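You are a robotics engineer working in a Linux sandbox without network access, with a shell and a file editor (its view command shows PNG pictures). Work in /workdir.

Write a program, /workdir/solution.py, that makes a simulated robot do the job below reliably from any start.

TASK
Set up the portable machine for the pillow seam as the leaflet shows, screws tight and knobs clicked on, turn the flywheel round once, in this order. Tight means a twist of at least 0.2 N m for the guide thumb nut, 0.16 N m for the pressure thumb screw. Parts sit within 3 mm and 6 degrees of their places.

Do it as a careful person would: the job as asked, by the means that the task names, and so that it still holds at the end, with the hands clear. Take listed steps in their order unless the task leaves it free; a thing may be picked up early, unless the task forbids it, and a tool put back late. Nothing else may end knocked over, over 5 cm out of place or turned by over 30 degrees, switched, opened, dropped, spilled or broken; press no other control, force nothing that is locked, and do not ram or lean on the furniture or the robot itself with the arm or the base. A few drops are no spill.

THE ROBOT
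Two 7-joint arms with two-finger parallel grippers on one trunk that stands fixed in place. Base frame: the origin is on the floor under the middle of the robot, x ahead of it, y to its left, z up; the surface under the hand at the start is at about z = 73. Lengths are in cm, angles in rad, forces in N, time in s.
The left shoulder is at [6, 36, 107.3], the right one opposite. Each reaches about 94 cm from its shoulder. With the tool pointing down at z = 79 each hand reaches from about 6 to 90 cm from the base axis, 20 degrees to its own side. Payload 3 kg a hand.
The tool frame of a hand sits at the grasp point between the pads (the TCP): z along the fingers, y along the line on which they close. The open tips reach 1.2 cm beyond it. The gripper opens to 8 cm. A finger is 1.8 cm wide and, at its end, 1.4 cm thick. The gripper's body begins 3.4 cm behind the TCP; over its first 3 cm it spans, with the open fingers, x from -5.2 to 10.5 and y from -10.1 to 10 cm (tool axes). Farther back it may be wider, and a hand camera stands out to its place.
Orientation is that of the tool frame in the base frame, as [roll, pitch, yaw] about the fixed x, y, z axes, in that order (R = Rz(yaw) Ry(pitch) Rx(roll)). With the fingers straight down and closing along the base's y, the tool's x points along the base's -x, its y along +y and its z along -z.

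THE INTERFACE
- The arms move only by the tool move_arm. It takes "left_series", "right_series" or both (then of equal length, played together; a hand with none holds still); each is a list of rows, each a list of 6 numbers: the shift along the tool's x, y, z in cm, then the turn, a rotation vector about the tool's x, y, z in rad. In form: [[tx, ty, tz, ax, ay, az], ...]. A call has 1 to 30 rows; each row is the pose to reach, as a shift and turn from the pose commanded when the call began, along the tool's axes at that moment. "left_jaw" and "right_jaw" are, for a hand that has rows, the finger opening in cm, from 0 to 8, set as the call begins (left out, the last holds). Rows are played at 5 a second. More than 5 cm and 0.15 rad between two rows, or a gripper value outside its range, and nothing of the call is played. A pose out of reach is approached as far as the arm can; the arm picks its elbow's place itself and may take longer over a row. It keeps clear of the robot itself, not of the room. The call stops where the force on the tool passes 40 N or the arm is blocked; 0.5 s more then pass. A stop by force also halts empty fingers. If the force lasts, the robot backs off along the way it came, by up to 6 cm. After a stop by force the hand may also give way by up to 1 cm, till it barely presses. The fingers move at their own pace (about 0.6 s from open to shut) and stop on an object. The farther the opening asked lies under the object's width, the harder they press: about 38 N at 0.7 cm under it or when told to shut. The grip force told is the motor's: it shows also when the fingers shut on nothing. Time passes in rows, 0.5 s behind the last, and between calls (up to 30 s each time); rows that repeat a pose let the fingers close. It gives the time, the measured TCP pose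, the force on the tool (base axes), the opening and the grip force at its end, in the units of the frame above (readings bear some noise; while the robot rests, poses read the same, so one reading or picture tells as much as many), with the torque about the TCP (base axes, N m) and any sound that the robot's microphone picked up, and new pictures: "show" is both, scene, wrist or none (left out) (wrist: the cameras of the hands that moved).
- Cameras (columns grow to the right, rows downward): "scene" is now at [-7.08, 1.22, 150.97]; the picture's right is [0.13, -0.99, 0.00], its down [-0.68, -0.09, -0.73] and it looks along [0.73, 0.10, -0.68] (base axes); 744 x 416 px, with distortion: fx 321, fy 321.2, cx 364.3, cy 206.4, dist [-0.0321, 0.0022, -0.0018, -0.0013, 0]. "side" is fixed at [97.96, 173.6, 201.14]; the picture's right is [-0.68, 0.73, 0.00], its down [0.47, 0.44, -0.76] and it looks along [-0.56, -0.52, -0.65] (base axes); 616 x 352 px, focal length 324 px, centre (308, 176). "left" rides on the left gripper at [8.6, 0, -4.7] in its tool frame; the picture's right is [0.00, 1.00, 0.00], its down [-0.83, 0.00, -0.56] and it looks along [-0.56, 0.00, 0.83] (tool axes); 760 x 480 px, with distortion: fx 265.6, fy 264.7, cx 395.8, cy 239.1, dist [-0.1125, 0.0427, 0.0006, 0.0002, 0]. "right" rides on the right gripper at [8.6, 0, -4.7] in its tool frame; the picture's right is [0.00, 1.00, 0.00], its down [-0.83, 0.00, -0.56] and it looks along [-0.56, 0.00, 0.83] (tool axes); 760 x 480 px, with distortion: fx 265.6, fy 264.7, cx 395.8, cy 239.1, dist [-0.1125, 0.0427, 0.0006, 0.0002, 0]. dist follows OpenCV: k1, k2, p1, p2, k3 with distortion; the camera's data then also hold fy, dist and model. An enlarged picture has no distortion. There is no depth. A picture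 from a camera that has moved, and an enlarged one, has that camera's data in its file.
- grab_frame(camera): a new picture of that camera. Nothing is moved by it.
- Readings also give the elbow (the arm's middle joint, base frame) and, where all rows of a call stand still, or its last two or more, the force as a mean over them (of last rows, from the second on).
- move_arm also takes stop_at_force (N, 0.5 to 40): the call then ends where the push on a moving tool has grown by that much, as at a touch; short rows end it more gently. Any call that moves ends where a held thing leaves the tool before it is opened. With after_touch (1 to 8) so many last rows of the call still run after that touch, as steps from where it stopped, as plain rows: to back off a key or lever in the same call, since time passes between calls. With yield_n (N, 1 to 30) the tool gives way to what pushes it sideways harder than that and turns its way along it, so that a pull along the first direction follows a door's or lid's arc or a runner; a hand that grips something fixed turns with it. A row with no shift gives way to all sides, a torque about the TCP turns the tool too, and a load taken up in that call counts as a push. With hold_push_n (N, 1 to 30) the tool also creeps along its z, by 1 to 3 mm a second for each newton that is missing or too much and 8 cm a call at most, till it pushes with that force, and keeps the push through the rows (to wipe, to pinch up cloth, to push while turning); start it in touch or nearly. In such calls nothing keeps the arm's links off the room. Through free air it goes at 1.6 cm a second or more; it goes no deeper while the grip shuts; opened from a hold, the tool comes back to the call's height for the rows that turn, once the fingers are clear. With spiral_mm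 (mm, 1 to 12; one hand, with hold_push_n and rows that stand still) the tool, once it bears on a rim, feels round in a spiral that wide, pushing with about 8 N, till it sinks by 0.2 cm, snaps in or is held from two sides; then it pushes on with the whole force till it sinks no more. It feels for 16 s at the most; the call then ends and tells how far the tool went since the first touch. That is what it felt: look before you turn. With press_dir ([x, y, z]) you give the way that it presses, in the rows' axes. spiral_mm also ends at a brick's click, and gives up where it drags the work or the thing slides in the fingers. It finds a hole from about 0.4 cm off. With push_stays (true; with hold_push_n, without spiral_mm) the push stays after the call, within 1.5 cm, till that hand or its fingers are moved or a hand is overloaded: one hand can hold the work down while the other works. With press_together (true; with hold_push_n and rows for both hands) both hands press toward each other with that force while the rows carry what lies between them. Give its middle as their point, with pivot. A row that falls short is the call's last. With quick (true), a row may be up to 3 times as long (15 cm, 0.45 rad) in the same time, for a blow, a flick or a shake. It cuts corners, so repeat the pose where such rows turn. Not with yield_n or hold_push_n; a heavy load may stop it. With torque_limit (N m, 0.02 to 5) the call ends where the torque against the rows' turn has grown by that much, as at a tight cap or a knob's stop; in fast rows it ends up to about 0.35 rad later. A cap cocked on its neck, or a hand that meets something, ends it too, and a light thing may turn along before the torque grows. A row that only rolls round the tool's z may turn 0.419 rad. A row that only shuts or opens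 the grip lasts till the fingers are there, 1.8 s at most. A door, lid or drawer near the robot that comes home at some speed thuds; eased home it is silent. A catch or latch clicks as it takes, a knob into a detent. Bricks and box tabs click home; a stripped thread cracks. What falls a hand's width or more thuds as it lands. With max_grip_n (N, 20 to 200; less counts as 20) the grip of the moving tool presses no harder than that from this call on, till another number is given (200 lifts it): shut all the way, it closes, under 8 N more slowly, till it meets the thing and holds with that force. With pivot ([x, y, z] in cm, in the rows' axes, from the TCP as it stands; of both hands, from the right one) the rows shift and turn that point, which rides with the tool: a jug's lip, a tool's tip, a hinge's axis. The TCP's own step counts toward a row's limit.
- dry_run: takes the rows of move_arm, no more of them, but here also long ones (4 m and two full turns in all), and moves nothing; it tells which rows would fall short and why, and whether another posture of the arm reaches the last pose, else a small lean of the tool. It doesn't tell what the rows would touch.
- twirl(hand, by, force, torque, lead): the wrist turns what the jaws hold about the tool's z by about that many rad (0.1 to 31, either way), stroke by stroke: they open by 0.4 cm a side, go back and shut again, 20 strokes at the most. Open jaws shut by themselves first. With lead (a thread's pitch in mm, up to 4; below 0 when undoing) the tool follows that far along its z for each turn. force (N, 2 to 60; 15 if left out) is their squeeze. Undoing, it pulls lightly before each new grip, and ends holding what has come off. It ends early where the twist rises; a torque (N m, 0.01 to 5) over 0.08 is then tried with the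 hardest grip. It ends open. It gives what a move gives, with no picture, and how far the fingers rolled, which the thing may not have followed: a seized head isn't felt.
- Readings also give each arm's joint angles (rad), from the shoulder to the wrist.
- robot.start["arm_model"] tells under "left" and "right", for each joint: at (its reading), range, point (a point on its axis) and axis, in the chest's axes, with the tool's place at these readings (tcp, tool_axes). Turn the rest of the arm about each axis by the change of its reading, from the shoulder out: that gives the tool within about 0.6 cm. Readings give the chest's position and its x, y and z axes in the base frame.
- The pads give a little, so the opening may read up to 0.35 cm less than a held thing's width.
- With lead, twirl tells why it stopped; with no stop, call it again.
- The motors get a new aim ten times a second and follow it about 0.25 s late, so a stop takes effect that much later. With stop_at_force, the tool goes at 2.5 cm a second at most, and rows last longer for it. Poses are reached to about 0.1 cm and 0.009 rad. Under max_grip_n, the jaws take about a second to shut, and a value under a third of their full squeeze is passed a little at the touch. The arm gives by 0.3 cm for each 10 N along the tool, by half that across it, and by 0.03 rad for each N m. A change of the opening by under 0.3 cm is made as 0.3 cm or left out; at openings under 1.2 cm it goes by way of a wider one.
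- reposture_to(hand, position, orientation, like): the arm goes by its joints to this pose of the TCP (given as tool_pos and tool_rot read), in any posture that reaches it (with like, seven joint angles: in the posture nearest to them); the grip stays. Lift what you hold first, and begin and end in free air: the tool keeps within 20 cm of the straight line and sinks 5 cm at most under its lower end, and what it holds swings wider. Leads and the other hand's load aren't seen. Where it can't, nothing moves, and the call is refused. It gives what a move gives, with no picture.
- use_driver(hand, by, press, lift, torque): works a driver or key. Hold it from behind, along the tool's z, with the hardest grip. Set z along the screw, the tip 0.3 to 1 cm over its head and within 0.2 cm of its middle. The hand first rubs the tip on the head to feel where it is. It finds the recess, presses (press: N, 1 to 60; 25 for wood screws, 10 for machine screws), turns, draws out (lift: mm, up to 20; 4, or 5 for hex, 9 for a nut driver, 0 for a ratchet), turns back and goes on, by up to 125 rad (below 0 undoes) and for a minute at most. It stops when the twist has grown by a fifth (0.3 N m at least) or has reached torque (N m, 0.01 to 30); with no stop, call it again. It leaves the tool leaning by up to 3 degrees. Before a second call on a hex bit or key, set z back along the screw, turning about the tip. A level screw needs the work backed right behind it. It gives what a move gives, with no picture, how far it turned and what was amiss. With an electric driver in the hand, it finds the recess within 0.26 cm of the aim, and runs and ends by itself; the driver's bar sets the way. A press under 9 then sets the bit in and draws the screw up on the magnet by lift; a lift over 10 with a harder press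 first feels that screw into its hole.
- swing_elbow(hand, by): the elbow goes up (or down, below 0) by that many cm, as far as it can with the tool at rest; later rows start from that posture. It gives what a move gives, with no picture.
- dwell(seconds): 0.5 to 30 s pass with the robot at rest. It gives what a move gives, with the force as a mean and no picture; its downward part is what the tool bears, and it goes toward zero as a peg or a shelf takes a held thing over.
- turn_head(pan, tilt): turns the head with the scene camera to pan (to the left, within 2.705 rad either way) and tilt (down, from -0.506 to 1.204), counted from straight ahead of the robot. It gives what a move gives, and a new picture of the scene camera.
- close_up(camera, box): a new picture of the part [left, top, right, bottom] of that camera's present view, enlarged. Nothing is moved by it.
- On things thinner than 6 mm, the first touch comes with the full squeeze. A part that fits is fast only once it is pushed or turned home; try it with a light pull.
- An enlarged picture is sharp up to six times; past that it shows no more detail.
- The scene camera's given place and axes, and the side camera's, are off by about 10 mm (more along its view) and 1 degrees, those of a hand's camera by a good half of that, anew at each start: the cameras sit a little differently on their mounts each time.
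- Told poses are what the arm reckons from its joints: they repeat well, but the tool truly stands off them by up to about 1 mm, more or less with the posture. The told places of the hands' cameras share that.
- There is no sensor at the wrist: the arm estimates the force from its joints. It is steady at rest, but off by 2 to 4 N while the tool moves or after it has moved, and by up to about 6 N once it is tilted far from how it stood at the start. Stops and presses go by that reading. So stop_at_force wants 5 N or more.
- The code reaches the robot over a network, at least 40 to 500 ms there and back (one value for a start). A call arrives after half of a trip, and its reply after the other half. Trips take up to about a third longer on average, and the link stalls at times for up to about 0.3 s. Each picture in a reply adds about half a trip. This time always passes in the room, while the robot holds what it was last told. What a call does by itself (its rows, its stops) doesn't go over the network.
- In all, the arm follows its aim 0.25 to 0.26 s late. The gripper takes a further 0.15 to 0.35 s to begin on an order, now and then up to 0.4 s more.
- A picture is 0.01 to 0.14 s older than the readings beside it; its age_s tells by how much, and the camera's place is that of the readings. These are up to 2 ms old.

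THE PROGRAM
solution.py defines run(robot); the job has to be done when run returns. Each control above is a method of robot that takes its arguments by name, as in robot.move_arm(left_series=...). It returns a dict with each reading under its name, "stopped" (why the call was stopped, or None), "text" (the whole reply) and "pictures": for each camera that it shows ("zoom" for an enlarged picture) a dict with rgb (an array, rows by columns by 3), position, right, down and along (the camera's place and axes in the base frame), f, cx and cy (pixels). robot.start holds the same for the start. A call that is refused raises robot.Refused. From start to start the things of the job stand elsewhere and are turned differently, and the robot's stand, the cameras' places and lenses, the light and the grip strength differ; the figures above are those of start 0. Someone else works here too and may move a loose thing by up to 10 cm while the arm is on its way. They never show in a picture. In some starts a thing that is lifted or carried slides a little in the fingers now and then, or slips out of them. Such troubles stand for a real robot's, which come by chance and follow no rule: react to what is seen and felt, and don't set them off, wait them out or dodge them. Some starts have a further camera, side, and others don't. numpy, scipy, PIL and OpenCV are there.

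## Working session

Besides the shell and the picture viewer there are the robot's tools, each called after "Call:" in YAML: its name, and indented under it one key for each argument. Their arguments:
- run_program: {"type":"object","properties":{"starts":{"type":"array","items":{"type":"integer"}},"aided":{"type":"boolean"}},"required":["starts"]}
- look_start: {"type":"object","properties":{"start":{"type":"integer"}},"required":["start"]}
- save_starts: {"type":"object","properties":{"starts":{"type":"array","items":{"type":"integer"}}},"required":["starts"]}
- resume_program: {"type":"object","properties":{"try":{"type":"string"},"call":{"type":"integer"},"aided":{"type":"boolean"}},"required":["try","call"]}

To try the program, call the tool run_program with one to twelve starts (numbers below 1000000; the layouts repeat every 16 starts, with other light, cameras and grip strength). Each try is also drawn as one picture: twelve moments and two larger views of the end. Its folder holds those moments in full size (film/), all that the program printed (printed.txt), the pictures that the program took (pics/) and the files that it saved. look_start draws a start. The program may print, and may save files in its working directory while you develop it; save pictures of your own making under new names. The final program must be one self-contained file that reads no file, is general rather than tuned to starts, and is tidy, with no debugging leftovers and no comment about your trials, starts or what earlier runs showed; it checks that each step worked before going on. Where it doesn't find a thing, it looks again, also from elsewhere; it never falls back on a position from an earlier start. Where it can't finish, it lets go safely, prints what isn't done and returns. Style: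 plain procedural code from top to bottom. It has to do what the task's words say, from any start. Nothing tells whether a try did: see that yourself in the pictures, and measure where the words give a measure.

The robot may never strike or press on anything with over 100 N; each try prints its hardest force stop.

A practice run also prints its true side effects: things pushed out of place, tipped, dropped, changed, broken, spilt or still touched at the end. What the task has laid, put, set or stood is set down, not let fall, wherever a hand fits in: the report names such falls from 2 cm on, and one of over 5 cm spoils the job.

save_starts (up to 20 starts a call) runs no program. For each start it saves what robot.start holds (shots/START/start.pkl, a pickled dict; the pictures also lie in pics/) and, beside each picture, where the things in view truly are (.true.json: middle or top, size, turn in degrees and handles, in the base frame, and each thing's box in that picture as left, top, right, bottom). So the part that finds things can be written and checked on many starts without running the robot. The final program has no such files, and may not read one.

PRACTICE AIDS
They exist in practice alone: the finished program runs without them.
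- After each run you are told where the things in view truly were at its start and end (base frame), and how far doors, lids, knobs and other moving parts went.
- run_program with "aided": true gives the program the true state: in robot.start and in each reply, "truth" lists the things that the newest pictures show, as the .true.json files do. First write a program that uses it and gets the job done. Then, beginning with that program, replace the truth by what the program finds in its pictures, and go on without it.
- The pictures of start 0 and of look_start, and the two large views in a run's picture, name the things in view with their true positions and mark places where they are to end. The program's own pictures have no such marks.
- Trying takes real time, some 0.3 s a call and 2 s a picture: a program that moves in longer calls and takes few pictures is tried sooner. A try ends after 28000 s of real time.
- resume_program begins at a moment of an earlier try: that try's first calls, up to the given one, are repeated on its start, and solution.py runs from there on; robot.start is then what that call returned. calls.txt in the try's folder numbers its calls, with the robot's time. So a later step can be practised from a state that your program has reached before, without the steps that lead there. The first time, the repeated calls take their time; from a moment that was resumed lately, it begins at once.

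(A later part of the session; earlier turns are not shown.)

```bash
cd /workdir && cat src/40_arm.py src/42_plan.py src/50_move.py
```

```text
# ---------------------------------------------------------------- what the arms can reach

def read_arm(start, hand):
    model, chest = start["arm_model"][hand], frame(start["chest position"])
    chest[:3, :3] = np.transpose(start["chest axes"])
    low, high = np.transpose(model["range"])
    low[3] = 0.5    # the elbow is straight there
    return SimpleNamespace(at=np.array(model["at"]), low=low, high=high, tool=tool(hand),
                           points=carry(chest, model["point"]), axes=unit(model["axis"] @ chest[:3, :3].T))


def arm_frames(hand, angles):
    """For rows of joint angles: the tool's poses, and the joints' points and axes."""
    arm, chain, points, axes = now.arms[hand], np.tile(np.eye(4), (len(angles), 1, 1)), [], []
    for point, axis, angle in zip(arm.points, arm.axes, (angles - arm.at).T):
        points.append(chain[:, :3, :3] @ point + chain[:, :3, 3])
        axes.append(chain[:, :3, :3] @ axis)
        chain[:, :3, :3] = chain[:, :3, :3] @ Rotation.from_rotvec(angle[:, None] * axis).as_matrix()
        chain[:, :3, 3] = points[-1] - chain[:, :3, :3] @ point
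    return chain @ arm.tool, np.stack(points, 1), np.stack(axes, 1)


def solve_arm(hand, goals, angles, rounds, ease=0.0):
    """Joint angles for the goals, and how far they stay from the limits (below zero if a goal is missed).

    With ease, the elbow also moves up and away from the limits.
    """
    arm = now.arms[hand]
    for count in range(rounds):
        tools, points, axes = arm_frames(hand, angles)
        miss = np.c_[(goals[:, :3, 3] - tools[:, :3, 3]) / 50,
                     Rotation.from_matrix(goals[:, :3, :3] @ tools[:, :3, :3].swapaxes(1, 2)).as_rotvec()]
        effect = np.concatenate([np.cross(axes, tools[:, None, :3, 3] - points) / 50, axes], 2).swapaxes(1, 2)
        wish = np.clip(angles, arm.low + 0.4, arm.high - 0.4) - angles - angles * (0, 0, 0.15, 0, 0.15, 0, 0)
        wish = wish[..., None] * ease * (count < rounds - 4)
        change = wish + effect.swapaxes(1, 2) @ np.linalg.solve(effect @ effect.swapaxes(1, 2) + 1e-4 * np.eye(6),
                                                                miss[..., None] - effect @ wish)
        change = change[..., 0] / np.maximum(1, abs(change).max(1) / 0.4)
        angles = np.clip(angles + change, arm.low, arm.high)
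    return angles, np.where(length(miss) < 0.005, np.minimum(angles - arm.low, arm.high - angles).min(1), -1)


def postures_for(hand, goals):
    """The easiest posture for each goal."""
    arm, found = now.arms[hand], []
    for wrist in np.linspace(arm.low[6], arm.high[6], 7)[1::2]:
        found.append(solve_arm(hand, goals, np.tile([0.3, 0.4, 0, 1.8, 0, 1.0, wrist], (len(goals), 1)), 30, 0.8))
    angles, margins = map(np.array, zip(*found))
    best = np.argmax(np.minimum(margins, 0.3) - 0.1 * abs(angles[..., 4]), 0)
    return angles[best, np.arange(len(goals))]


def follow(hand, path, posture):
    """The postures along a path, and how far they stay from the limits."""
    postures, margin = [posture], 1.0
    for pose in path:
        angles, margins = solve_arm(hand, pose[None], postures[-1][None], 5)
        postures.append(angles[0])
        margin = min(margin, margins[0])
    return np.array(postures[1:]), margin


def obstacles(*but):
    return [shape for shape in known_shapes(*but) if shape.colour]


def standing(shapes):
    """Those that stand out over the trays' floors."""
    return [shape for shape in shapes if shape.pose[2, 3] + shape.half[2] > now.table + 0.9 or shape.half[0] < 9]


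def clearance(points, shapes, enough=3.0):
    """For each set of points, how near it comes to the shapes."""
    gaps, centres = np.full(len(points), enough), points.mean(1)
    radii = length(points - centres[:, None]).max(1)
    for shape in shapes:
        near = distance_to(shape, centres) - radii < np.where(gaps > 0, gaps, -np.inf)
        if near.any():
            gaps[near] = np.minimum(gaps[near], distance_to(shape, points[near]).min(1))
    return gaps


def carry_all(poses, points):
    return points @ poses[:, :3, :3].swapaxes(1, 2) + poses[:, None, :3, 3]


def hand_room(poses, opening, shapes):
    """How much room the fingers and the rest of the hand have at each pose."""
    fingers = carry_all(poses, np.vstack([skin_of(shape, 0.45) for shape in hand_shapes(opening)[:6]]))
    body = carry_all(poses, np.vstack([skin_of(shape, 1.1) for shape in hand_shapes(opening)[6:]]))
    grounded = np.minimum(clearance(fingers, shapes), fingers[..., 2].min(1) - now.table) < -0.2
    return (np.where(grounded, -1, clearance(fingers + 0.25 * UP, standing(shapes))),
            np.minimum(clearance(body, shapes), body[..., 2].min(1) - now.table))


def forearm_room(hand, angles, shapes):
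    _, points, axes = arm_frames(hand, angles)
    elbow, wrist, flange, inward = points[:, 3], points[:, 5], points[:, 6], (8.2 if hand == "right" else -8.2) * axes[:, 5]
    balls = np.stack([flange, *(wrist + part * (elbow - wrist) + side * inward * (1 - part)
                                for part in (0, 0.15, 0.3, 0.5, 0.75) for side in (0, 1))], 1)
    return np.minimum(clearance(balls, shapes, 10.0), balls[..., 2].min(1) - now.table) - 5.5


def rate_paths(paths, opening, shapes, hands=HANDS):
    """Rates ways out from a place. paths[i] lists tool poses from that place to the travel height.

    For those that can be followed, yields the hand, the number, the merit, the last posture and the fingers' room.
    """
    fingers, body = np.full((2, len(paths)), 3.0)
    for poses in paths.swapaxes(0, 1):
        free = (fingers > 0) & (body > 0.1)
        if free.any():
            fingers[free], body[free] = np.minimum((fingers[free], body[free]), hand_room(poses[free], opening, shapes))
    numbers = np.flatnonzero((fingers > 0) & (body > 0.1))
    for hand in hands if len(numbers) else ():
        angles, margin, room = postures_for(hand, paths[numbers, 0]), 0.4, 3.0
        for poses in paths[numbers].swapaxes(0, 1):
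            angles, margins = solve_arm(hand, poses, angles, 5)
            margin, room = np.minimum(margin, margins), np.minimum(room, forearm_room(hand, angles, shapes))
        for i in np.flatnonzero((margin > 0.1) & (room > 0.3)):
            merit = 3 * min(fingers[numbers[i]], 0.8) + 1.5 * np.sqrt(body[numbers[i]]) + 0.3 * room[i] + 6 * margin[i]
            yield hand, numbers[i], merit - 0.2 * abs(angles[i, [2, 4, 6]]).sum(), angles[i], fingers[numbers[i]]


# ---------------------------------------------------------------- planning

def seat_of(name):
    return now.poses["machine"] @ frame(STEPS[name].seat)


def equal_turns(name):
    """The turns about its upright after which a part can be held in the same way."""
    return range(0, 360, 15) if is_round(name) else (0, 180) if name in ("cover", "extension") else (0,)


def make_grip(width, at, facing, tilt, tip):
    """The tool's pose in the part's frame, and the part's width there."""
    lean = np.radians(tilt)
    pose = pointing_down((*at, tip + 1.2 * np.cos(lean) + 0.65 * abs(np.sin(lean))), facing, tilt)
    return shifted(pose, (0, -0.45 * np.sign(tilt) * (abs(tilt) > 40), 0)), width


def seating_grips(name):
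    way = STEPS[name]
    return [make_grip(way.width, way.at, way.facing, tilt, tip) for tip in way.tips for tilt in way.tilts]


def carrying_grips(name):
    way = STEPS[name]
    tilts = (0, 15, 30, -20) + (50, -50, 75, -75, 99, -99) * bool(now.poses[name][2, 2] < 0.7 or name == "pin")
    flips = (0, 180) if len(equal_turns(name)) == 1 else (0,)
    return [make_grip(width, at, facing + flip, tilt, tip)
            for width, at, facing, tip in filter(None, [(way.width, way.at, way.facing, way.tips[-1]), way.other])
            for tilt in tilts for flip in flips]


def height_of(pose):
    """How high over the table the lowest part of the hand is at this tool pose."""
    return carry(pose, [(0, 0, 0), (10.6, 0, -5), (-5.2, 0, -4.6), (0, 10.4, -3.4), (0, -10.4, -3.4)])[:, 2].min() - now.table


def way_out(pose, *offsets):
    """Tool poses from a place by way of the offsets and then up to the travel height; from far out, also inward."""
    path = [pose] + [shifted(pose, offset) for offset in offsets]
    climb = np.array([min(0.4 * (76 - path[-1][0, 3]), 0), 0, max(TRAVEL - height_of(path[-1]), 3)])
    return path + [shifted(path[-1], climb * (part ** 2, 0, part)) for part in (0.15, 0.35, 0.65, 1)]


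def approaches(name, pose, grips, offsets=(), hands=HANDS):
    """The best way for each hand and grip to a part at this pose: {(hand, number of the grip): approach}."""
    best = {}
    for width in {width for _, width in grips}:
        tools = [(number, pose @ frame(yaw=turn) @ grip[0]) for number, grip in enumerate(grips) if grip[1] == width
                 for turn in equal_turns(name)]
        tools = [(number, at) for number, at in tools if at[2, 2] < 0 and abs(at[2, 1]) < 0.2]
        paths = np.reshape([way_out(at, *offsets) for _, at in tools], (-1, len(offsets) + 5, 4, 4))
        for hand, i, merit, posture, room in rate_paths(paths, width + SLACK, obstacles(name), hands):
            key, merit = (hand, tools[i][0]), merit - 1.5 * tools[i][0] / len(grips) - 4 * abs(paths[i, 0, 2, 1])
            if key not in best or merit > best[key].merit:
                best[key] = SimpleNamespace(hand=hand, part=paths[i, 0] @ inverse(grips[key[1]][0]), tool=paths[i, 0],
                                            offsets=offsets, top=paths[i, -1], posture=posture, merit=merit,
                                            width=width, opening=round(width + SLACK + min(room, 1.0), 1))
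    return best


def seat_approaches(name, grips, hands=HANDS):
    way = STEPS[name]
    lifted = (way.rise - way.sinks) * UP
    return approaches(name, shifted(seat_of(name), way.sinks * UP), grips,
                      (lifted, lifted + now.poses["machine"][:3, :3] @ way.away), hands)


def best_pair(takes, puts):
    """The merit, take and put of the best transfer that keeps to one hand and one grip."""
    pairs = [(takes[key].merit + puts[key].merit, takes[key], puts[key]) for key in takes if key in puts]
    return max(pairs, key=lambda pair: pair[0], default=None)


def free_spots(name):
    """Places on the table or the trays where there is room for a part, the handiest first."""
    places = grid((40, 85), (-45, 70), 3.0).reshape(-1, 2)
    radius = length(skin(name) - middle(name)).max()
    places = places[on_bench(places - (radius + 3, 0)) & on_bench(places + (0, radius + 3))]
    spots = np.array([(*place, floor_under(place)) for place in places])
    room = clearance(spots[:, None] + 0.3 * UP, standing(obstacles(name)), 12.0) - radius
    here = (now.poses[name][:2, 3] + now.poses["machine"][:2, 3] + (50, 0)) / 3
    chosen = []
    for i in np.argsort(length(places - here) - 3 * np.minimum(room, 6)):
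        if room[i] > 1.5 and all(length(spots[i] - spot) > 7 for spot in chosen):
            chosen.append(spots[i])
    return chosen


def resting_poses(name, spot):
    """Ways to lay a part down at a spot."""
    leans = (0, PIN_LEAN) if name == "pin" else (0,)
    for lean in leans:
        lying = frame(pitch=lean) @ frame(-middle(name))
        lift = -carry(lying, skin(name))[:, 2].min()
        for turn in (0,) if is_round(name) and not lean else (0, 45, -45, 90, -90, 135, -135, 180):
            yield frame(spot + lift * UP, yaw_of(now.poses["machine"]) + turn) @ lying


def plan_transfer(name):
    """How to take a part, and where to lay it down for a new grip if no hand can bring it to its seat at once."""
    grips, other_grips = seating_grips(name), carrying_grips(name)
    seats = seat_approaches(name, grips)
    direct = best_pair(approaches(name, now.poses[name], grips), seats)
    if direct:
        return *direct[1:], True
    takes, found = approaches(name, now.poses[name], other_grips), []
    for spot in free_spots(name)[:16] if takes and seats else ():
        for pose in resting_poses(name, spot):
            second = best_pair(approaches(name, pose, grips, hands={hand for hand, _ in seats}), seats)
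            first = second and best_pair(takes, approaches(name, pose, other_grips, hands={hand for hand, _ in takes}))
            if first:
                found.append((first[0] + second[0], *first[1:]))
        if len(found) >= 4:
            break
    if not found:
        raise Setback(f"no hand can bring the {name} to its place")
    return *max(found, key=lambda entry: entry[0])[1:], False


def out_of_reach(machine):
    """The parts that could not be taken up or not be seated with the machine at this pose (None: without it)."""
    real, names = now.poses, set()
    now.poses = {name: pose for name, pose in {**real, "machine": machine}.items() if pose is not None}
    for name in filter(real.__contains__, STEPS):
        if not (approaches(name, real[name], carrying_grips(name))
                and (machine is None or seat_approaches(name, seating_grips(name)))):
            names.add(name)
        del now.poses[name]
    now.poses = real
    return names


def machine_places():
    """Places for the machine, its front toward the robot, at which the parts can be fitted; the handiest first."""
    poses = np.array([frame((x, y, now.table), yaw) for x in range(56, 77, 2) for y in range(-16, 30)
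                      for yaw in (-90, -80, -70, -60, -100)])
    foot = carry_all(poses, skin_of(SHAPES["machine"][2], 1.5))
    free = (clearance(foot, obstacles("machine")) > 1.2) & on_bench(foot[..., :2] - (3, 0)).all(1)
    poses = np.array([now.poses["machine"], *poses[free]])
    over = carry_all(inverse(poses), np.array([pose[:3, 3] + 12 * UP for name, pose in now.poses.items() if name in STEPS]))
    gaps = np.min([distance_to(shape, over) for shape in solids("machine")], 0)
    stretch = length(carry_all(poses, np.array([(*WELL, 0)]))[:, 0, :2] - now.arms["left"].points[0, :2])
    cost = (0.4 * abs(stretch - 62) + 0.1 * abs(poses[:, 1, 3]) + 0.1 * abs(np.array([*map(yaw_of, poses)]) + 90)
            + 0.05 * np.sum(np.maximum(14 - gaps, 0) ** 2, 1))
    cost[0] -= 3
    tried, hopeless = [], out_of_reach(None)
    for pose in poses[np.argsort(cost)]:
        if all(length(to_twist(inverse(pose) @ other) * (1, 1, 1, 15, 15, 15)) > 3 for other in tried):
            tried.append(pose)
            if out_of_reach(pose) <= hopeless:
                yield pose


def plan_machine_move(last, highest):
    """How to take the machine by its arm, and its poses on the way to last, lifted as little as may be."""
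    first, shapes = now.poses["machine"], obstacles("machine")
    hull = np.vstack([skin_of(shape, 1.2) for shape in solids("machine")[:6]])
    grips = [make_grip(HANDLE.width, HANDLE.at, flip, tilt, HANDLE.tips[0]) for tilt in HANDLE.tilts for flip in (0, 180)]
    takes = sorted(approaches("machine", first, grips).values(), key=lambda take: -take.merit)
    least, shift = yaw_of(inverse(first) @ last), last[:3, 3] - first[:3, 3]
    turns = (least, least - np.copysign(360, least))[:1 + int(abs(least) > 120)]
    for lift, turn, bend in product(np.arange(2, highest, 1.2), turns, [(0, 0, 0), (-4, 0, 0), (0, -4, 0), (0, 4, 0)]):
        path = np.array([frame(first[:3, 3] + part * shift + np.sin(np.pi * part) * np.array(bend) + lift * UP,
                               yaw_of(first) + part * turn) for part in np.linspace(0, 1, 25)])
        for take in takes if clearance(carry_all(path, hull), shapes).min() > 1.5 else ():
            tools = np.array([first, *path, last, shifted(last, 12 * UP)]) @ inverse(first) @ take.tool
            if follow(take.hand, tools, take.posture)[1] > 0.2:
                return take, path
    return None


# ---------------------------------------------------------------- moving and looking

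def call(control, **arguments):
    reply = getattr(now.robot, control)(**arguments)
    now.calls += 1  # DEBUG
    if "left_tool_pos" in reply:
        note_readings(reply)
        if reply.get("heard") or [k for k in reply if "reach" in k or "leant" in k]: log("!!", control, reply.get("heard"), [k for k in reply if "reach" in k or "leant" in k])  # DEBUG
    return reply


def note_readings(reply):
    now.readings = reply
    for hand in HANDS:
        roll, pitch, yaw = np.degrees(reply[hand + "_tool_rot"])
        now.tools[hand] = frame(reply[hand + "_tool_pos"], yaw, pitch, roll) @ now.tool_error[hand]


def tool(hand):
    return now.tools[hand]


def opening(hand):
    return now.readings[hand + "_grip_width"]


def move(hand, *poses, step=4.0, turn_rad=0.13, jaw=None, **options):
    """Moves the tool through the poses. Returns whether it got there without a stop."""
    start, told = tool(hand), inverse(now.tool_error[hand])
    path = [pose for first, last in zip((start,) + poses, poses) for pose in between(first, last, step, turn_rad)]
    path += [poses[-1]] * 2
    if jaw is not None:
        options[hand + "_jaw"] = float(np.clip(jaw, 0, 8))
    while path:
        rows, path = path[:30], path[30:]
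        options[hand + "_series"] = [to_twist(inverse(start @ told) @ pose @ told).tolist() for pose in rows]
        if call("move_arm", **options)["stopped"]:
            log("stopped", now.readings["stopped"][11:60], now.readings[hand + "_ft_force"], "short by", rows[-1][:3, 3] - tool(hand)[:3, 3])  # DEBUG
            return False
        start = rows[-1]
    return True


def go(hand, *poses, **options):
    if not move(hand, *poses, **options):
        raise Setback(f"the {hand} hand met something on its way")


def settle(hand, pose):
    """Takes out what is left between the tool's position and that of the pose."""
    for _ in range(3):
        left = pose[:3, 3] - tool(hand)[:3, 3]
        if length(left) > 0.035:
            go(hand, shifted(tool(hand), left))


def ease(hand):
    """Gives way to whatever still pushes on the tool."""
    force = np.array(now.readings[hand + "_ft_force"])
    if length(force) > 8:
        move(hand, shifted(tool(hand), force * GIVE))


def set_jaw(hand, width, force=40):
    move(hand, *[tool(hand)] * 3, jaw=width, max_grip_n=force)


def rise(hand):
    """Takes the hand back out the way it came, and up to the travel height."""
    if hand in now.way_back:
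        go(hand, *now.way_back.pop(hand), step=1)
    if height_of(tool(hand)) < TRAVEL - 3:
        go(hand, *way_out(tool(hand))[1:], step=3)


def reposture(hand, pose, posture):
    try:
        return call("reposture_to", hand=hand, position=pose[:3, 3].tolist(), like=posture.tolist(),
                    orientation=Rotation.from_matrix(pose[:3, :3]).as_euler("xyz").tolist())
    except now.robot.Refused:
        log("reposture refused", np.array(now.readings[hand + "_joint angles"]), posture)  # DEBUG
        return None


def swing_to(hand, pose, posture=None):
    """Takes the arm over the table, by its joints, to a pose at the travel height."""
    rise(hand)
    posture = postures_for(hand, pose[None])[0] if posture is None else posture
    if not reposture(hand, pose, posture):
        path = arm_frames(hand, np.linspace(now.readings[hand + "_joint angles"], posture, 10)[1:-1])[0]
        path[:, 2, 3] = np.maximum(path[:, 2, 3], pose[2, 3])
        go(hand, *path, pose)
        reposture(hand, pose, posture)
    if abs(now.readings[hand + "_joint angles"] - posture).max() > 0.15: log("swing off", now.readings[hand + "_joint angles"], posture, now.readings["stopped"])  # DEBUG
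    if length(tool(hand)[:3, 3] - pose[:3, 3]) > 2:
        raise Setback(f"the {hand} hand met something on its way")


def park(hand):
    pose = pointing_down((40, 48 if hand == "left" else -46, now.table + TRAVEL))
    if length(tool(hand)[:3, 3] - pose[:3, 3]) > 2:
        swing_to(hand, pose)


def travel(hand, pose, posture=None):
    park(HANDS[hand == "left"])
    swing_to(hand, pose, posture)


def look(hand, box=None):
    reply = call("close_up", camera=hand, box=box) if box else call("grab_frame", camera=hand)
    view = make_view(reply["pictures"]["zoom" if box else hand], hand, round(opening(hand), 1))
    view.tool = now.tools[hand] = view.told @ inverse(now.first[hand].mount) @ now.tool_error[hand]
    if now.load and now.load.hand == hand:
        view.load = placed(solids(now.load.name), now.load.held)
    return view


def look_at(hand, points):
    """An enlarged view of the points."""
    first = now.first[hand]
    seen = carry(inverse(tool(hand) @ first.mount @ now.mount_error[hand]), points)
    slopes = np.clip(seen[:, :2] / np.maximum(seen[:, 2:], 1), -1.5, 1.5)
    pixels = cv2.projectPoints(np.c_[slopes, np.ones(len(seen))], np.zeros(3), np.zeros(3), first.lens, first.dist)[0][:, 0]
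    half = first.size / 2 * np.clip(np.max((np.ptp(pixels, axis=0) + 24) / first.size), 0.22, 1)
    centre = np.clip((pixels.min(0) + pixels.max(0)) / 2, half, first.size - half)
    return look(hand, np.r_[centre - half, centre + half].astype(int).tolist())


def look_all_round(hand):
    """A whole view and four enlarged ones that tile it."""
    call("dwell", seconds=0.5)
    width, height = now.first[hand].size
    return [look(hand)] + [look(hand, [int(x * width), int(y * height), int((x + 0.4) * width), int((y + 0.4) * height)])
                           for x, y in product((0.12, 0.52), (0, 0.29))]
```

```bash
cd /workdir && cat src/52_survey.py src/60_work.py src/90_run.py; cat dev/debug.py dev/build.py dev/sub.py dev/show.sh
```

```text
def survey():
    """Looks over the whole bench with both hands, calibrates their cameras and finds everything."""
    stations, spots = [], []
    for hand, side in zip(HANDS, (1, -1)):
        own = []
        for x, y, yaw, tilt in ((56, 7, -20, -5), (62, 19, 70, -10), (68, 27, 0, -30), (62, 36, -80, 0), (52, 35, 0, 5)):
            travel(hand, pointing_down((x, 5 + side * y, now.table + TRAVEL - 1), side * yaw, tilt))
            own.append(look_all_round(hand))
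        spots.append(calibrate(hand, [views[1:] for views in own]))
        balance_colours(hand, [views[0] for views in own])
        stations += own
    spots, whole, tiles = np.vstack(spots), [views[0] for views in stations], sum([views[1:] for views in stations], [])
    now.table = np.median(spots[abs(spots[:, 2] - now.table) < 2.5, 2])
    now.table = np.median(spots[abs(spots[:, 2] - now.table) < 0.4, 2])
    log("table", now.table, [to_twist(now.mount_error[h]) for h in HANDS])  # DEBUG
    for name in ("machine", "mat", *TRAYS, "basket"):
        pose, sure = find_large(name, whole)
        if sure > 0.4:
            now.poses[name] = pose
        log("found", name, "%.2f" % sure, err(name))  # DEBUG
    now.poses["leaflet"] = find_leaflet(spots)
    for name in SEARCH_ORDER:
        pose, sure = find_part(name, whole, tiles, grid((25, 115), (-70, 95), 0.3), (PIN_LEAN, 0) if name == "pin" else (0,))
        if sure > 0.5:
            now.poses[name] = pose
        log("found", name, "%.2f" % sure, err(name))  # DEBUG
    for hand in HANDS:
        centre_tool(hand, [view for view in whole if view.hand == hand])


def find_again(name):
    """Looks for a part round where it was last seen."""
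    x, y = now.poses.pop(name)[:2, 3]
    hand, stations = HANDS[int(y < 0)], []
    for dx, dy, yaw in ((0, 7, 0), (0, -7, 0), (8, 0, 40), (-8, 0, -40)):
        travel(hand, pointing_down((np.clip(x + dx, 42, 70), y + dy, now.table + TRAVEL), yaw, -15))
        set_jaw(hand, 8)
        stations.append(look_all_round(hand))
        if len(stations) > 1:
            pose, sure = find_part(name, [views[0] for views in stations], sum([views[1:] for views in stations], []),
                                   grid((x - 18, x + 18), (y - 18, y + 18), 0.3), (PIN_LEAN, 0) if name == "pin" else (0,))
            log("again", name, "%.2f" % sure, err(name, pose))  # DEBUG
            if sure > 0.55:
                now.poses[name] = pose
                return
    raise Setback(f"the {name} is nowhere to be seen")


# ---------------------------------------------------------------- handling

def refit_machine(views, spot):
    """Corrects the machine's pose by what the views show round a spot on it."""
    machine = now.poses["machine"]
    pose, share = fit(SHAPES["machine"], machine, views, (0.5, 0.5, 0.15, 0.05, 0.05, 1.0), machine @ frame(spot),
                      (0.5, 0.25, 0.12, 0.06), known_shapes("machine"), 9)
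    log("machine %.2f" % share, to_twist(inverse(machine @ frame(spot)) @ pose @ frame(spot)) * DEG, err("machine", pose, spot))  # DEBUG
    keep(views, "machine", pose)  # DEBUG
    if share < 0.3:
        raise Setback("the machine is not where it was")
    now.poses["machine"] = pose


def around(pose, radius):
    return pose[:3, 3] + radius * np.array(list(product((-1, 1), (-1, 1), (-0.3, 0.5))))


def close_on(name, approach):
    """Comes down on a thing, looking at it on the way, and grips it."""
    hand, grip, views = approach.hand, inverse(approach.part) @ approach.tool, []
    now.poses[name] = approach.part
    travel(hand, approach.top, approach.posture)
    go(hand, shifted(approach.tool, 11 * UP), jaw=approach.opening)
    for height in (4, 0, 0):
        if name == "machine":
            views.append(look(hand))
            refit_machine(views, (*HANDLE.at, 20))
        else:
            views.append(look_at(hand, carry(now.poses[name], skin(name))))
            pose = fit_resting(name, now.poses[name], views)[0]
            sure = agreement(name, pose, views[-1:])
            log("seen %.2f" % sure, pose[:3, 3] - now.poses[name][:3, 3], err(name, pose)); keep(views[-1:], name, pose)  # DEBUG
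            if sure < 0.4 or length(pose[:3, 3] - approach.part[:3, 3]) > 1:
                raise Setback(f"the {name} is not where it was")
            now.poses[name] = pose
        if len(views) < 3:
            go(hand, shifted(now.poses[name] @ grip, height * UP), stop_at_force=12)
    settle(hand, now.poses[name] @ grip)
    set_jaw(hand, 0, {"machine": HARDEST, "felt": 20}.get(name, 40))
    held = inverse(tool(hand)) @ now.poses.pop(name)
    held[1, 3] -= (held @ grip)[1, 3]
    now.load = SimpleNamespace(name=name, hand=hand, held=held, width=approach.width, opening=approach.opening)
    log("gripped", opening(hand), approach.width)  # DEBUG
    check_grip()


def check_grip():
    if abs(opening(now.load.hand) + 0.1 - now.load.width) > 0.35:
        raise Setback(f"the {now.load.name} is not in the fingers")


def load_pose():
    return tool(now.load.hand) @ now.load.held


def refit_load(view):
    """Looks how the part now sits in the fingers. One view tells little about depth, so only a clear slide counts."""
    check_grip()
    load, view = now.load, SimpleNamespace(**{**vars(view), "load": []})
    axes, others = frame(view.tool[:3, 3], yaw_of(view.tool @ frame(yaw=90))), known_shapes(load.name)
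    firm = fit(SHAPES[load.name], load_pose(), [view], (0.005, 0.02, 0.1, 2, 0.003, 0.003), axes, (0.3, 0.15, 0.08), others)
    slid = fit(SHAPES[load.name], load_pose(), [view], (0.005, 0.5, 0.5, 10, 0.003, 0.003), axes, (0.8, 0.5, 0.3, 0.15, 0.08), others)
    pose, sure = slid if slid[1] > firm[1] + 0.1 else firm
    log("in hand %.2f %.2f" % (firm[1], slid[1]), to_twist(inverse(view.tool) @ pose @ inverse(load.held))[::2] * DEG[::2], err(load.name, pose)); keep([view], load.name, pose)  # DEBUG
    load.held = inverse(view.tool) @ pose


def let_go(wider=None):
    load = now.load
    now.poses[load.name] = load_pose()
    set_jaw(load.hand, wider or load.opening)
    now.load = None


def lower(pose):
    """Lowers the load gently toward a pose, till it bears on something. Returns how far above the pose it is."""
    hand = now.load.hand
    depth = load_pose()[2, 3] - pose[2, 3] + 0.15
    move(hand, shifted(tool(hand), -depth * UP), step=0.18, stop_at_force=7)
    log("lowered", load_pose()[:3, 3] - pose[:3, 3], now.readings[hand + "_ft_force"], err(now.load.name, load_pose()))  # DEBUG
    return load_pose()[2, 3] - pose[2, 3]


def set_down(approach):
    hand, name = approach.hand, now.load.name
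    travel(hand, approach.top, approach.posture)
    go(hand, shifted(approach.tool, 3 * UP), step=3)
    refit_load(look_at(hand, carry(load_pose(), skin(name))))
    go(hand, shifted(approach.part @ inverse(now.load.held), 0.7 * UP), stop_at_force=12)
    lower(approach.part)
    let_go(approach.opening)
    now.poses[name] = approach.part


def move_machine():
    """Turns the machine so that its front faces the robot, unless it stands well as it is."""
    for count, last in enumerate(machine_places()):
        if np.allclose(last, now.poses["machine"]):
            return
        plan = plan_machine_move(last, 4.5 + count)
        if plan:
            break
    else:
        raise Setback("there is no room to turn the machine")
    take, path = plan
    log("machine to", last[:3, 3], yaw_of(last), path[0, 2, 3] - now.table)  # DEBUG
    close_on("machine", take)
    tools = path @ inverse(now.load.held)
    go(take.hand, shifted(tool(take.hand), (tools[0, 2, 3] - take.tool[2, 3]) * UP), step=0.5)
    check_grip()
    go(take.hand, *shifted(tools, tool(take.hand)[:3, 3] - tools[0, :3, 3]), step=1.5, turn_rad=0.09)
    check_grip()
    move(take.hand, shifted(tool(take.hand), (last[2, 3] - path[0, 2, 3]) * UP), step=0.3)
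    let_go(8)
    now.poses["machine"] = frame((*now.poses["machine"][:2, 3], now.table), yaw_of(now.poses["machine"]))
    views = []
    for _ in range(2):
        go(take.hand, shifted(tool(take.hand), 7.5 * UP))
        views.append(look(take.hand))
    now.poses["machine"], share = fit(SHAPES["machine"], now.poses["machine"], views, (1, 1, 0.05, 0.01, 0.01, 3), None, (1.0, 0.5, 0.25))
    log("machine set %.2f" % share, err("machine"))  # DEBUG


def line_up(target, views):
    """Holds the load just over its seat. target is the seat in the machine's frame."""
    name, hand, way = now.load.name, now.load.hand, STEPS[now.load.name]
    views.append(look_at(hand, np.vstack([carry(load_pose(), skin(name)), around(seat_of(name), 3.2)])))
    refit_load(views[-1])
    refit_machine(views, way.seat)
    return shifted(now.poses["machine"] @ target, way.rise * UP)


def aim_for(pose):
    """The tool's pose that puts the load at this one. A round part's small lean is left as it is."""
    load = now.load
    exact = pose @ inverse(load.held)
    if is_round(load.name) and length(to_twist(inverse(exact) @ load.planned)[3:]) < 0.1:
        return shifted(load.planned, pose[:3, 3] - (load.planned @ load.held)[:3, 3])
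    return exact


def hover(pose):
    """Brings the load exactly to a pose."""
    hand = now.load.hand
    go(hand, aim_for(pose), stop_at_force=10)
    settle(hand, shifted(tool(hand), pose[:3, 3] - load_pose()[:3, 3]))


def press(force, **options):
    """Presses the load straight down and eases off again. Returns whether something was heard."""
    hand = now.load.hand
    move(hand, *[tool(hand)] * 8, hold_push_n=force, press_dir=(-UP @ tool(hand)[:3, :3]).tolist(), **options)
    log("pressed", force, load_pose()[:3, 3] - seat_of(now.load.name)[:3, 3], now.readings[hand + "_ft_force"], (now.readings["stopped"] or "")[29:55], [l[-22:] for l in now.readings["text"].splitlines() if not l.startswith(("left", "right", "chest", "head", "time", "truth", "stopped"))])  # DEBUG
    heard = bool(now.readings.get("heard"))
    ease(hand)
    return heard


def send_home():
    """Lowers the load onto its seat, feeling for it if need be. Returns whether it got there."""
    way = STEPS[now.load.name]
    end = shifted(seat_of(now.load.name), way.sinks * UP)
    gap = lower(end)
    if gap > (0.55 if way.push else 0.22):
        press(8, spiral_mm=3.5)
        gap = lower(end)
    if way.push:
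        return press(way.push)
    return gap < 0.22


def seat(approach):
    """Carries the load to its seat, lines it up by sight and sends it home."""
    name, hand, way = now.load.name, approach.hand, STEPS[now.load.name]
    target = inverse(now.poses["machine"]) @ shifted(approach.part, -way.sinks * UP)
    now.load.planned = approach.tool
    axes, views = now.poses["machine"][:3, :3], []
    travel(hand, approach.top, approach.posture)
    over = shifted(now.poses["machine"] @ target, way.rise * UP)
    for height in (8, 1):
        go(hand, shifted(aim_for(over), axes @ way.away + height * UP), step=3)
        over = line_up(target, views)
    now.way_back[hand] = [shifted(aim_for(over), axes[:, :count] @ way.away[:count]) for count in range(4)]
    go(hand, *now.way_back[hand][::-1], stop_at_force=10)
    for trial in ((0, 0), (0, 0.13), (0, -0.13), (0.13, 0), (-0.13, 0)):
        over = line_up(target, views)
        hover(shifted(over, axes[:, :2] @ trial))
        if send_home():
            break
        go(hand, aim_for(over), step=0.5)
    else:
        raise Setback(f"the {name} does not go home")
    if name == "nut":
        tighten_nut(hand)
    if name == "screw":
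        tighten_screw(hand)
    let_go(approach.opening)
    go(hand, shifted(tool(hand), (way.rise + 0.3) * UP), step=1)
    views = [look_at(hand, carry(seat_of(name), skin(name)))]
    go(hand, *now.way_back[hand][1:], shifted(now.way_back.pop(hand)[-1], 7 * UP), step=2)
    views.append(look_at(hand, np.vstack([carry(seat_of(name), skin(name)), around(seat_of(name), 3.2)])))
    refit_machine(views[1:], way.seat)
    pose, sure = fit(SHAPES[name], now.poses["machine"] @ target, views, (0.2, 0.2, 0.4, 5, 5, 5), None, (0.4, 0.2, 0.1, 0.08),
                     known_shapes(name))
    log("SEATED", name, "%.2f" % sure, to_twist(inverse(seat_of(name)) @ pose) * DEG, "true", on_machine(name)); keep(views, name, pose)  # DEBUG
    now.poses[name] = seat_of(name)


def release_twist(hand, width):
    """Opens the fingers with the arm at rest. Returns the clockwise twist, in N m, that they had held."""
    held = now.readings[hand + "_ft_torque"][2]
    set_jaw(hand, width, HARDEST)
    return held - now.readings[hand + "_ft_torque"][2]


def tighten_nut(hand):
    """Runs the nut down in strokes with a leaning hand, as the machine's arm leaves no room for an upright one."""
    first, last = (seat_of("nut") @ make_grip(0, (0, 0), 90 + yaw, 31, -0.05)[0] for yaw in (38, -22))
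    axis, proofs = frame(tool(hand)[:3, 3]), 0
    move(hand, axis @ frame(yaw=-20) @ inverse(axis) @ tool(hand))
    for _ in range(70):
        twist = release_twist(hand, 3.3)
        log("stroke %.2f" % twist, now.readings[hand + "_ft_force"], on_machine("nut"), TRUTH and TRUTH["machine"]["centre"], TRUTH and TRUTH["machine"]["yaw"])  # DEBUG
        proofs += twist > TIGHT["nut"] + 0.04
        if proofs == 2:
            return
        go(hand, first, turn_rad=0.145)
        set_jaw(hand, 0, HARDEST)
        check_grip()
        move(hand, last, torque_limit=0.5)
        log("  F", now.readings[hand + "_ft_force"])  # DEBUG
    raise Setback("the nut does not come tight")


def tighten_screw(hand):
    for _ in range(3):
        reply = call("twirl", hand=hand, by=31, lead=1, torque=0.25, force=20)
        log([l for l in reply["text"].splitlines() if not l.startswith(("left", "right", "chest", "head", "time", "truth"))], reply[hand + "_ft_torque"], on_machine("screw"))  # DEBUG
        if reply["stopped"]:
            return


def turn_flywheel():
    """Takes the flywheel by its rim, along its axle, and turns its top toward the front in strokes."""
    hub, stroke = frame(WHEEL, pitch=-90) @ frame((0, 0, -0.4)), 92
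    out = 8 * now.poses["machine"][:3, 0]
    rolls = [[hub @ frame(yaw=first - part * stroke) for part in (1, 0.5, 0)] for first in range(0, 360, 20)]
    paths = np.array([[*tools[:2], *way_out(tools[2], out)] for tools in now.poses["machine"] @ rolls])
    ways = list(rate_paths(paths, 8, obstacles()))
    if not ways:
        raise Setback("no hand reaches the flywheel")
    hand, number, _, posture, _ = max(ways, key=lambda way: way[2])
    last, _, first = rolls[number]
    park(hand)
    travel(hand, paths[number, -1], posture)
    views = []
    for part in (1, 0.4, 0):
        go(hand, shifted(now.poses["machine"] @ first, part * out), jaw=8, stop_at_force=12)
        views.append(look_at(hand, around(now.poses["machine"] @ hub, 5)))
        refit_machine(views, WHEEL)
    for _ in range(4):
        go(hand, now.poses["machine"] @ first)
        set_jaw(hand, 0, 25)
        log("wheel", opening(hand), now.readings[hand + "_ft_force"], now.readings[hand + "_ft_torque"])  # DEBUG
        move(hand, now.poses["machine"] @ last, turn_rad=0.1, torque_limit=0.7)
        log("turned", opening(hand), now.readings[hand + "_ft_force"], now.readings[hand + "_ft_torque"]); look(hand)  # DEBUG
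        set_jaw(hand, 8)
    go(hand, shifted(tool(hand), out))


def mount(name):
    for _ in range(5):
        try:
            take, put, seated = plan_transfer(name)
            log("plan", name, descr(take), descr(put), seated)  # DEBUG
            close_on(name, take)
            go(take.hand, shifted(tool(take.hand), 3 * UP), step=1)
            refit_load(look_at(take.hand, carry(load_pose(), skin(name))))
            if seated:
                return seat(put)
            set_down(put)
        except Setback as why:
            log("SETBACK", why)  # DEBUG
            if now.load or "no hand" in str(why): raise
            find_again(name)
    raise Setback(f"the {name} could not be fitted")


# ---------------------------------------------------------------- the job

def begin(robot):
    vars(now).update(robot=robot, tools={}, table=73.0, poses={}, load=None, first={}, way_back={},
                     mount_error=dict.fromkeys(HANDS, frame()), tool_error=dict.fromkeys(HANDS, frame()),
                     wood=dict.fromkeys(HANDS, np.zeros(3)))
    note_readings(robot.start)
    now.arms = {hand: read_arm(robot.start, hand) for hand in HANDS}
    for hand in HANDS:
        picture = robot.start["pictures"][hand]
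        view = make_view(picture, hand, 8)
        now.first[hand] = SimpleNamespace(mount=inverse(tool(hand)) @ view.told, lens=view.lens,
                                          dist=np.array(picture.get("dist", [0.0] * 5)), size=np.array(view.image.shape[1::-1]))


def run(robot):
    if not restore(robot): begin(robot)  # DEBUG
    for name in ("survey", "machine", *STEPS, "flywheel"):
        if checkpoint(name): continue  # DEBUG
        if name == "survey":
            survey()
        elif name == "machine":
            move_machine()
        elif name == "flywheel":
            turn_flywheel()
        else:
            mount(name)
    for hand in HANDS:
        park(hand)

# ---- debugging aids
import pickle, base64, zlib, time as _time
np.set_printoptions(precision=2, suppress=True, linewidth=200)
DEG = np.array([1, 1, 1, 57.3, 57.3, 57.3])
AB={'portable machine':'machine','bobbin case':'case','wound bobbin':'bobbin','throat plate':'plate','bobbin cover':'cover','half-inch edge guide':'guide','guide thumb nut':'nut','bed extension':'extension','width knob':'width knob','tension knob':'tension knob','pressure thumb screw':'screw','spare bobbin':'spare bobbin','spool holder pin':'pin','spool felt':'felt','top spool':'spool','spool cap':'cap'}
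now.calls = 0; now.done_stages = []; TRUTH = {}; KEPT = [0]
def log(*a):
    with open("log.txt", "a") as f: print("[%d %.0fs]" % (now.calls, now.readings.get("time", 0)), *a, file=f)
_call = call
def call(control, **arguments):
    reply = _call(control, **arguments)
    t = reply.get("truth")
    if t:
        for th in (t["things"] if isinstance(t, dict) and "things" in t else t):
            if th["name"] in AB: TRUTH[AB[th["name"]]] = th
    return reply
def err(name, pose=None, spot=None):
    pose = now.poses.get(name) if pose is None else pose
    if name not in TRUTH or pose is None: return ""
    t = TRUTH[name]
    if name == "machine":
        s = (0, 0, 0) if spot is None else spot
        return "ERR %s yaw %.1f" % (carry(pose, s) - carry(frame((*t["centre"][:2], t["centre"][2] - 11.2), t["yaw"]), s), (yaw_of(pose) - t["yaw"] + 180) % 360 - 180)
    return "ERR %s tilt %.0f/%d" % (carry(pose, middle(name)) - t["centre"], np.degrees(np.arccos(min(1, pose[2, 2]))), t["tilt"])
def on_machine(name):
    if name not in TRUTH or "machine" not in TRUTH: return ""
    m, t = TRUTH["machine"], TRUTH[name]
    return "%s yaw %.0f tilt %d" % (carry(inverse(frame((*m["centre"][:2], m["centre"][2] - 11.2), m["yaw"])), t["centre"]) - middle(name) - STEPS[name].seat, t["yaw"] - m["yaw"], t["tilt"])
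def descr(a):
    T=a.tool; y=np.degrees(np.arctan2(-T[0,1],T[1,1])); t=np.degrees(np.arctan2(-T[2,0],-T[2,2]))
    return '%s(%.0f,%.0f) y%.0f t%.0f m%.1f'%(a.hand[0],T[0,3],T[1,3],y,t,a.merit)
def keep(views, name, pose):
    for v in views:
        p,a=outline(v,edges_of(SHAPES[name]),pose); k=in_sight(v,p,placed(SHAPES[name],pose)+known_shapes(name)); im=v.image.copy()
        for q in np.round(project(v,p[k])).astype(int): im[q[1]-1:q[1]+2,q[0]-1:q[0]+2]=(255,0,255); im[q[1],q[0]]=(255,255,0)
        KEPT[0]+=1; cv2.imwrite("k%03d_%03d_%s.jpg"%(now.calls,KEPT[0],name.replace(" ","")),im[::-1,::-1,::-1])
def checkpoint(name):
    if name in now.done_stages or name in SKIP: return True
    pickle.dump({k: v for k, v in vars(now).items() if k not in ("robot", "readings")}, open("state_%s.pkl" % name.replace(" ", ""), "wb"))
    now.done_stages.append(name); log("=====", name)
    if name == STOP: raise SystemExit
    return False
def restore(robot):
    if "arm_model" in robot.start and robot.start.get("time", 0) == 0: return False
    vars(now).update(pickle.loads(zlib.decompress(base64.b64decode(STATE))), robot=robot, tools={}); note_readings(robot.start)
    return True
import glob,sys,base64,zlib,pickle,argparse
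p=argparse.ArgumentParser(); p.add_argument('--state'); p.add_argument('--stop'); p.add_argument('--skip',default=''); p.add_argument('--extra'); p.add_argument('--final',action='store_true'); a=p.parse_args()
s=''.join(open(f).read().rstrip('\n')+'\n\n\n' for f in sorted(glob.glob('/workdir/src/*.py'))).rstrip('\n')+'\n'
if a.final: s=''.join(l.replace('# FINAL ','') for l in s.splitlines(True) if '# DEBUG' not in l)
else:
    s+=open('/workdir/dev/debug.py').read()+'STOP=%r; SKIP=%r\n'%(a.stop,a.skip.split(','))
    if a.state:
        b=open(a.state,'rb').read(); s+='STATE=%r\n'%base64.b64encode(zlib.compress(b)); print('resume at call',pickle.loads(b)['calls'])
    if a.extra: s+=open(a.extra).read()
compile(s,'solution.py','exec'); open('/workdir/solution.py','w').write(s)
def sub(f,*pairs):
    import glob; f=glob.glob('/workdir/src/'+f+'*')[0] if '/' not in f else f
    s=open(f).read()
    for a,b in zip(pairs[::2],pairs[1::2]):
        assert a in s,a
        s=s.replace(a,b)
    open(f,'w').write(s)
def redef(f,name,text):
    import glob,re; f=glob.glob('/workdir/src/'+f+'*')[0]; s=open(f).read()
    i=s.index('def '+name+'('); m=re.search(r'\n\n\n',s[i:]+'\n\n\n'); j=i+m.end()
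    open(f,'w').write(s[:i]+(text.strip('\n')+'\n\n\n' if text else '')+s[j:])
#!/bin/bash
# usage: show.sh run_start from_step [pattern]
sed -n "/===== $2/,\$p" /workdir/runs/$1/log.txt | grep -E "${3:-plan|SEATED|SETBACK|lowered|!!|refused|pressed|machine to}" | sed -E 's/stopped in row [0-9]+ \((left|right) hand\): //; s/; the commanded pose is now the measured one//; s/the (left|right) tool went since the first touch//; s/  +/ /g; s/\[ /[/g; s/ \]/]/g' | cut -c1-${W:-170}
```

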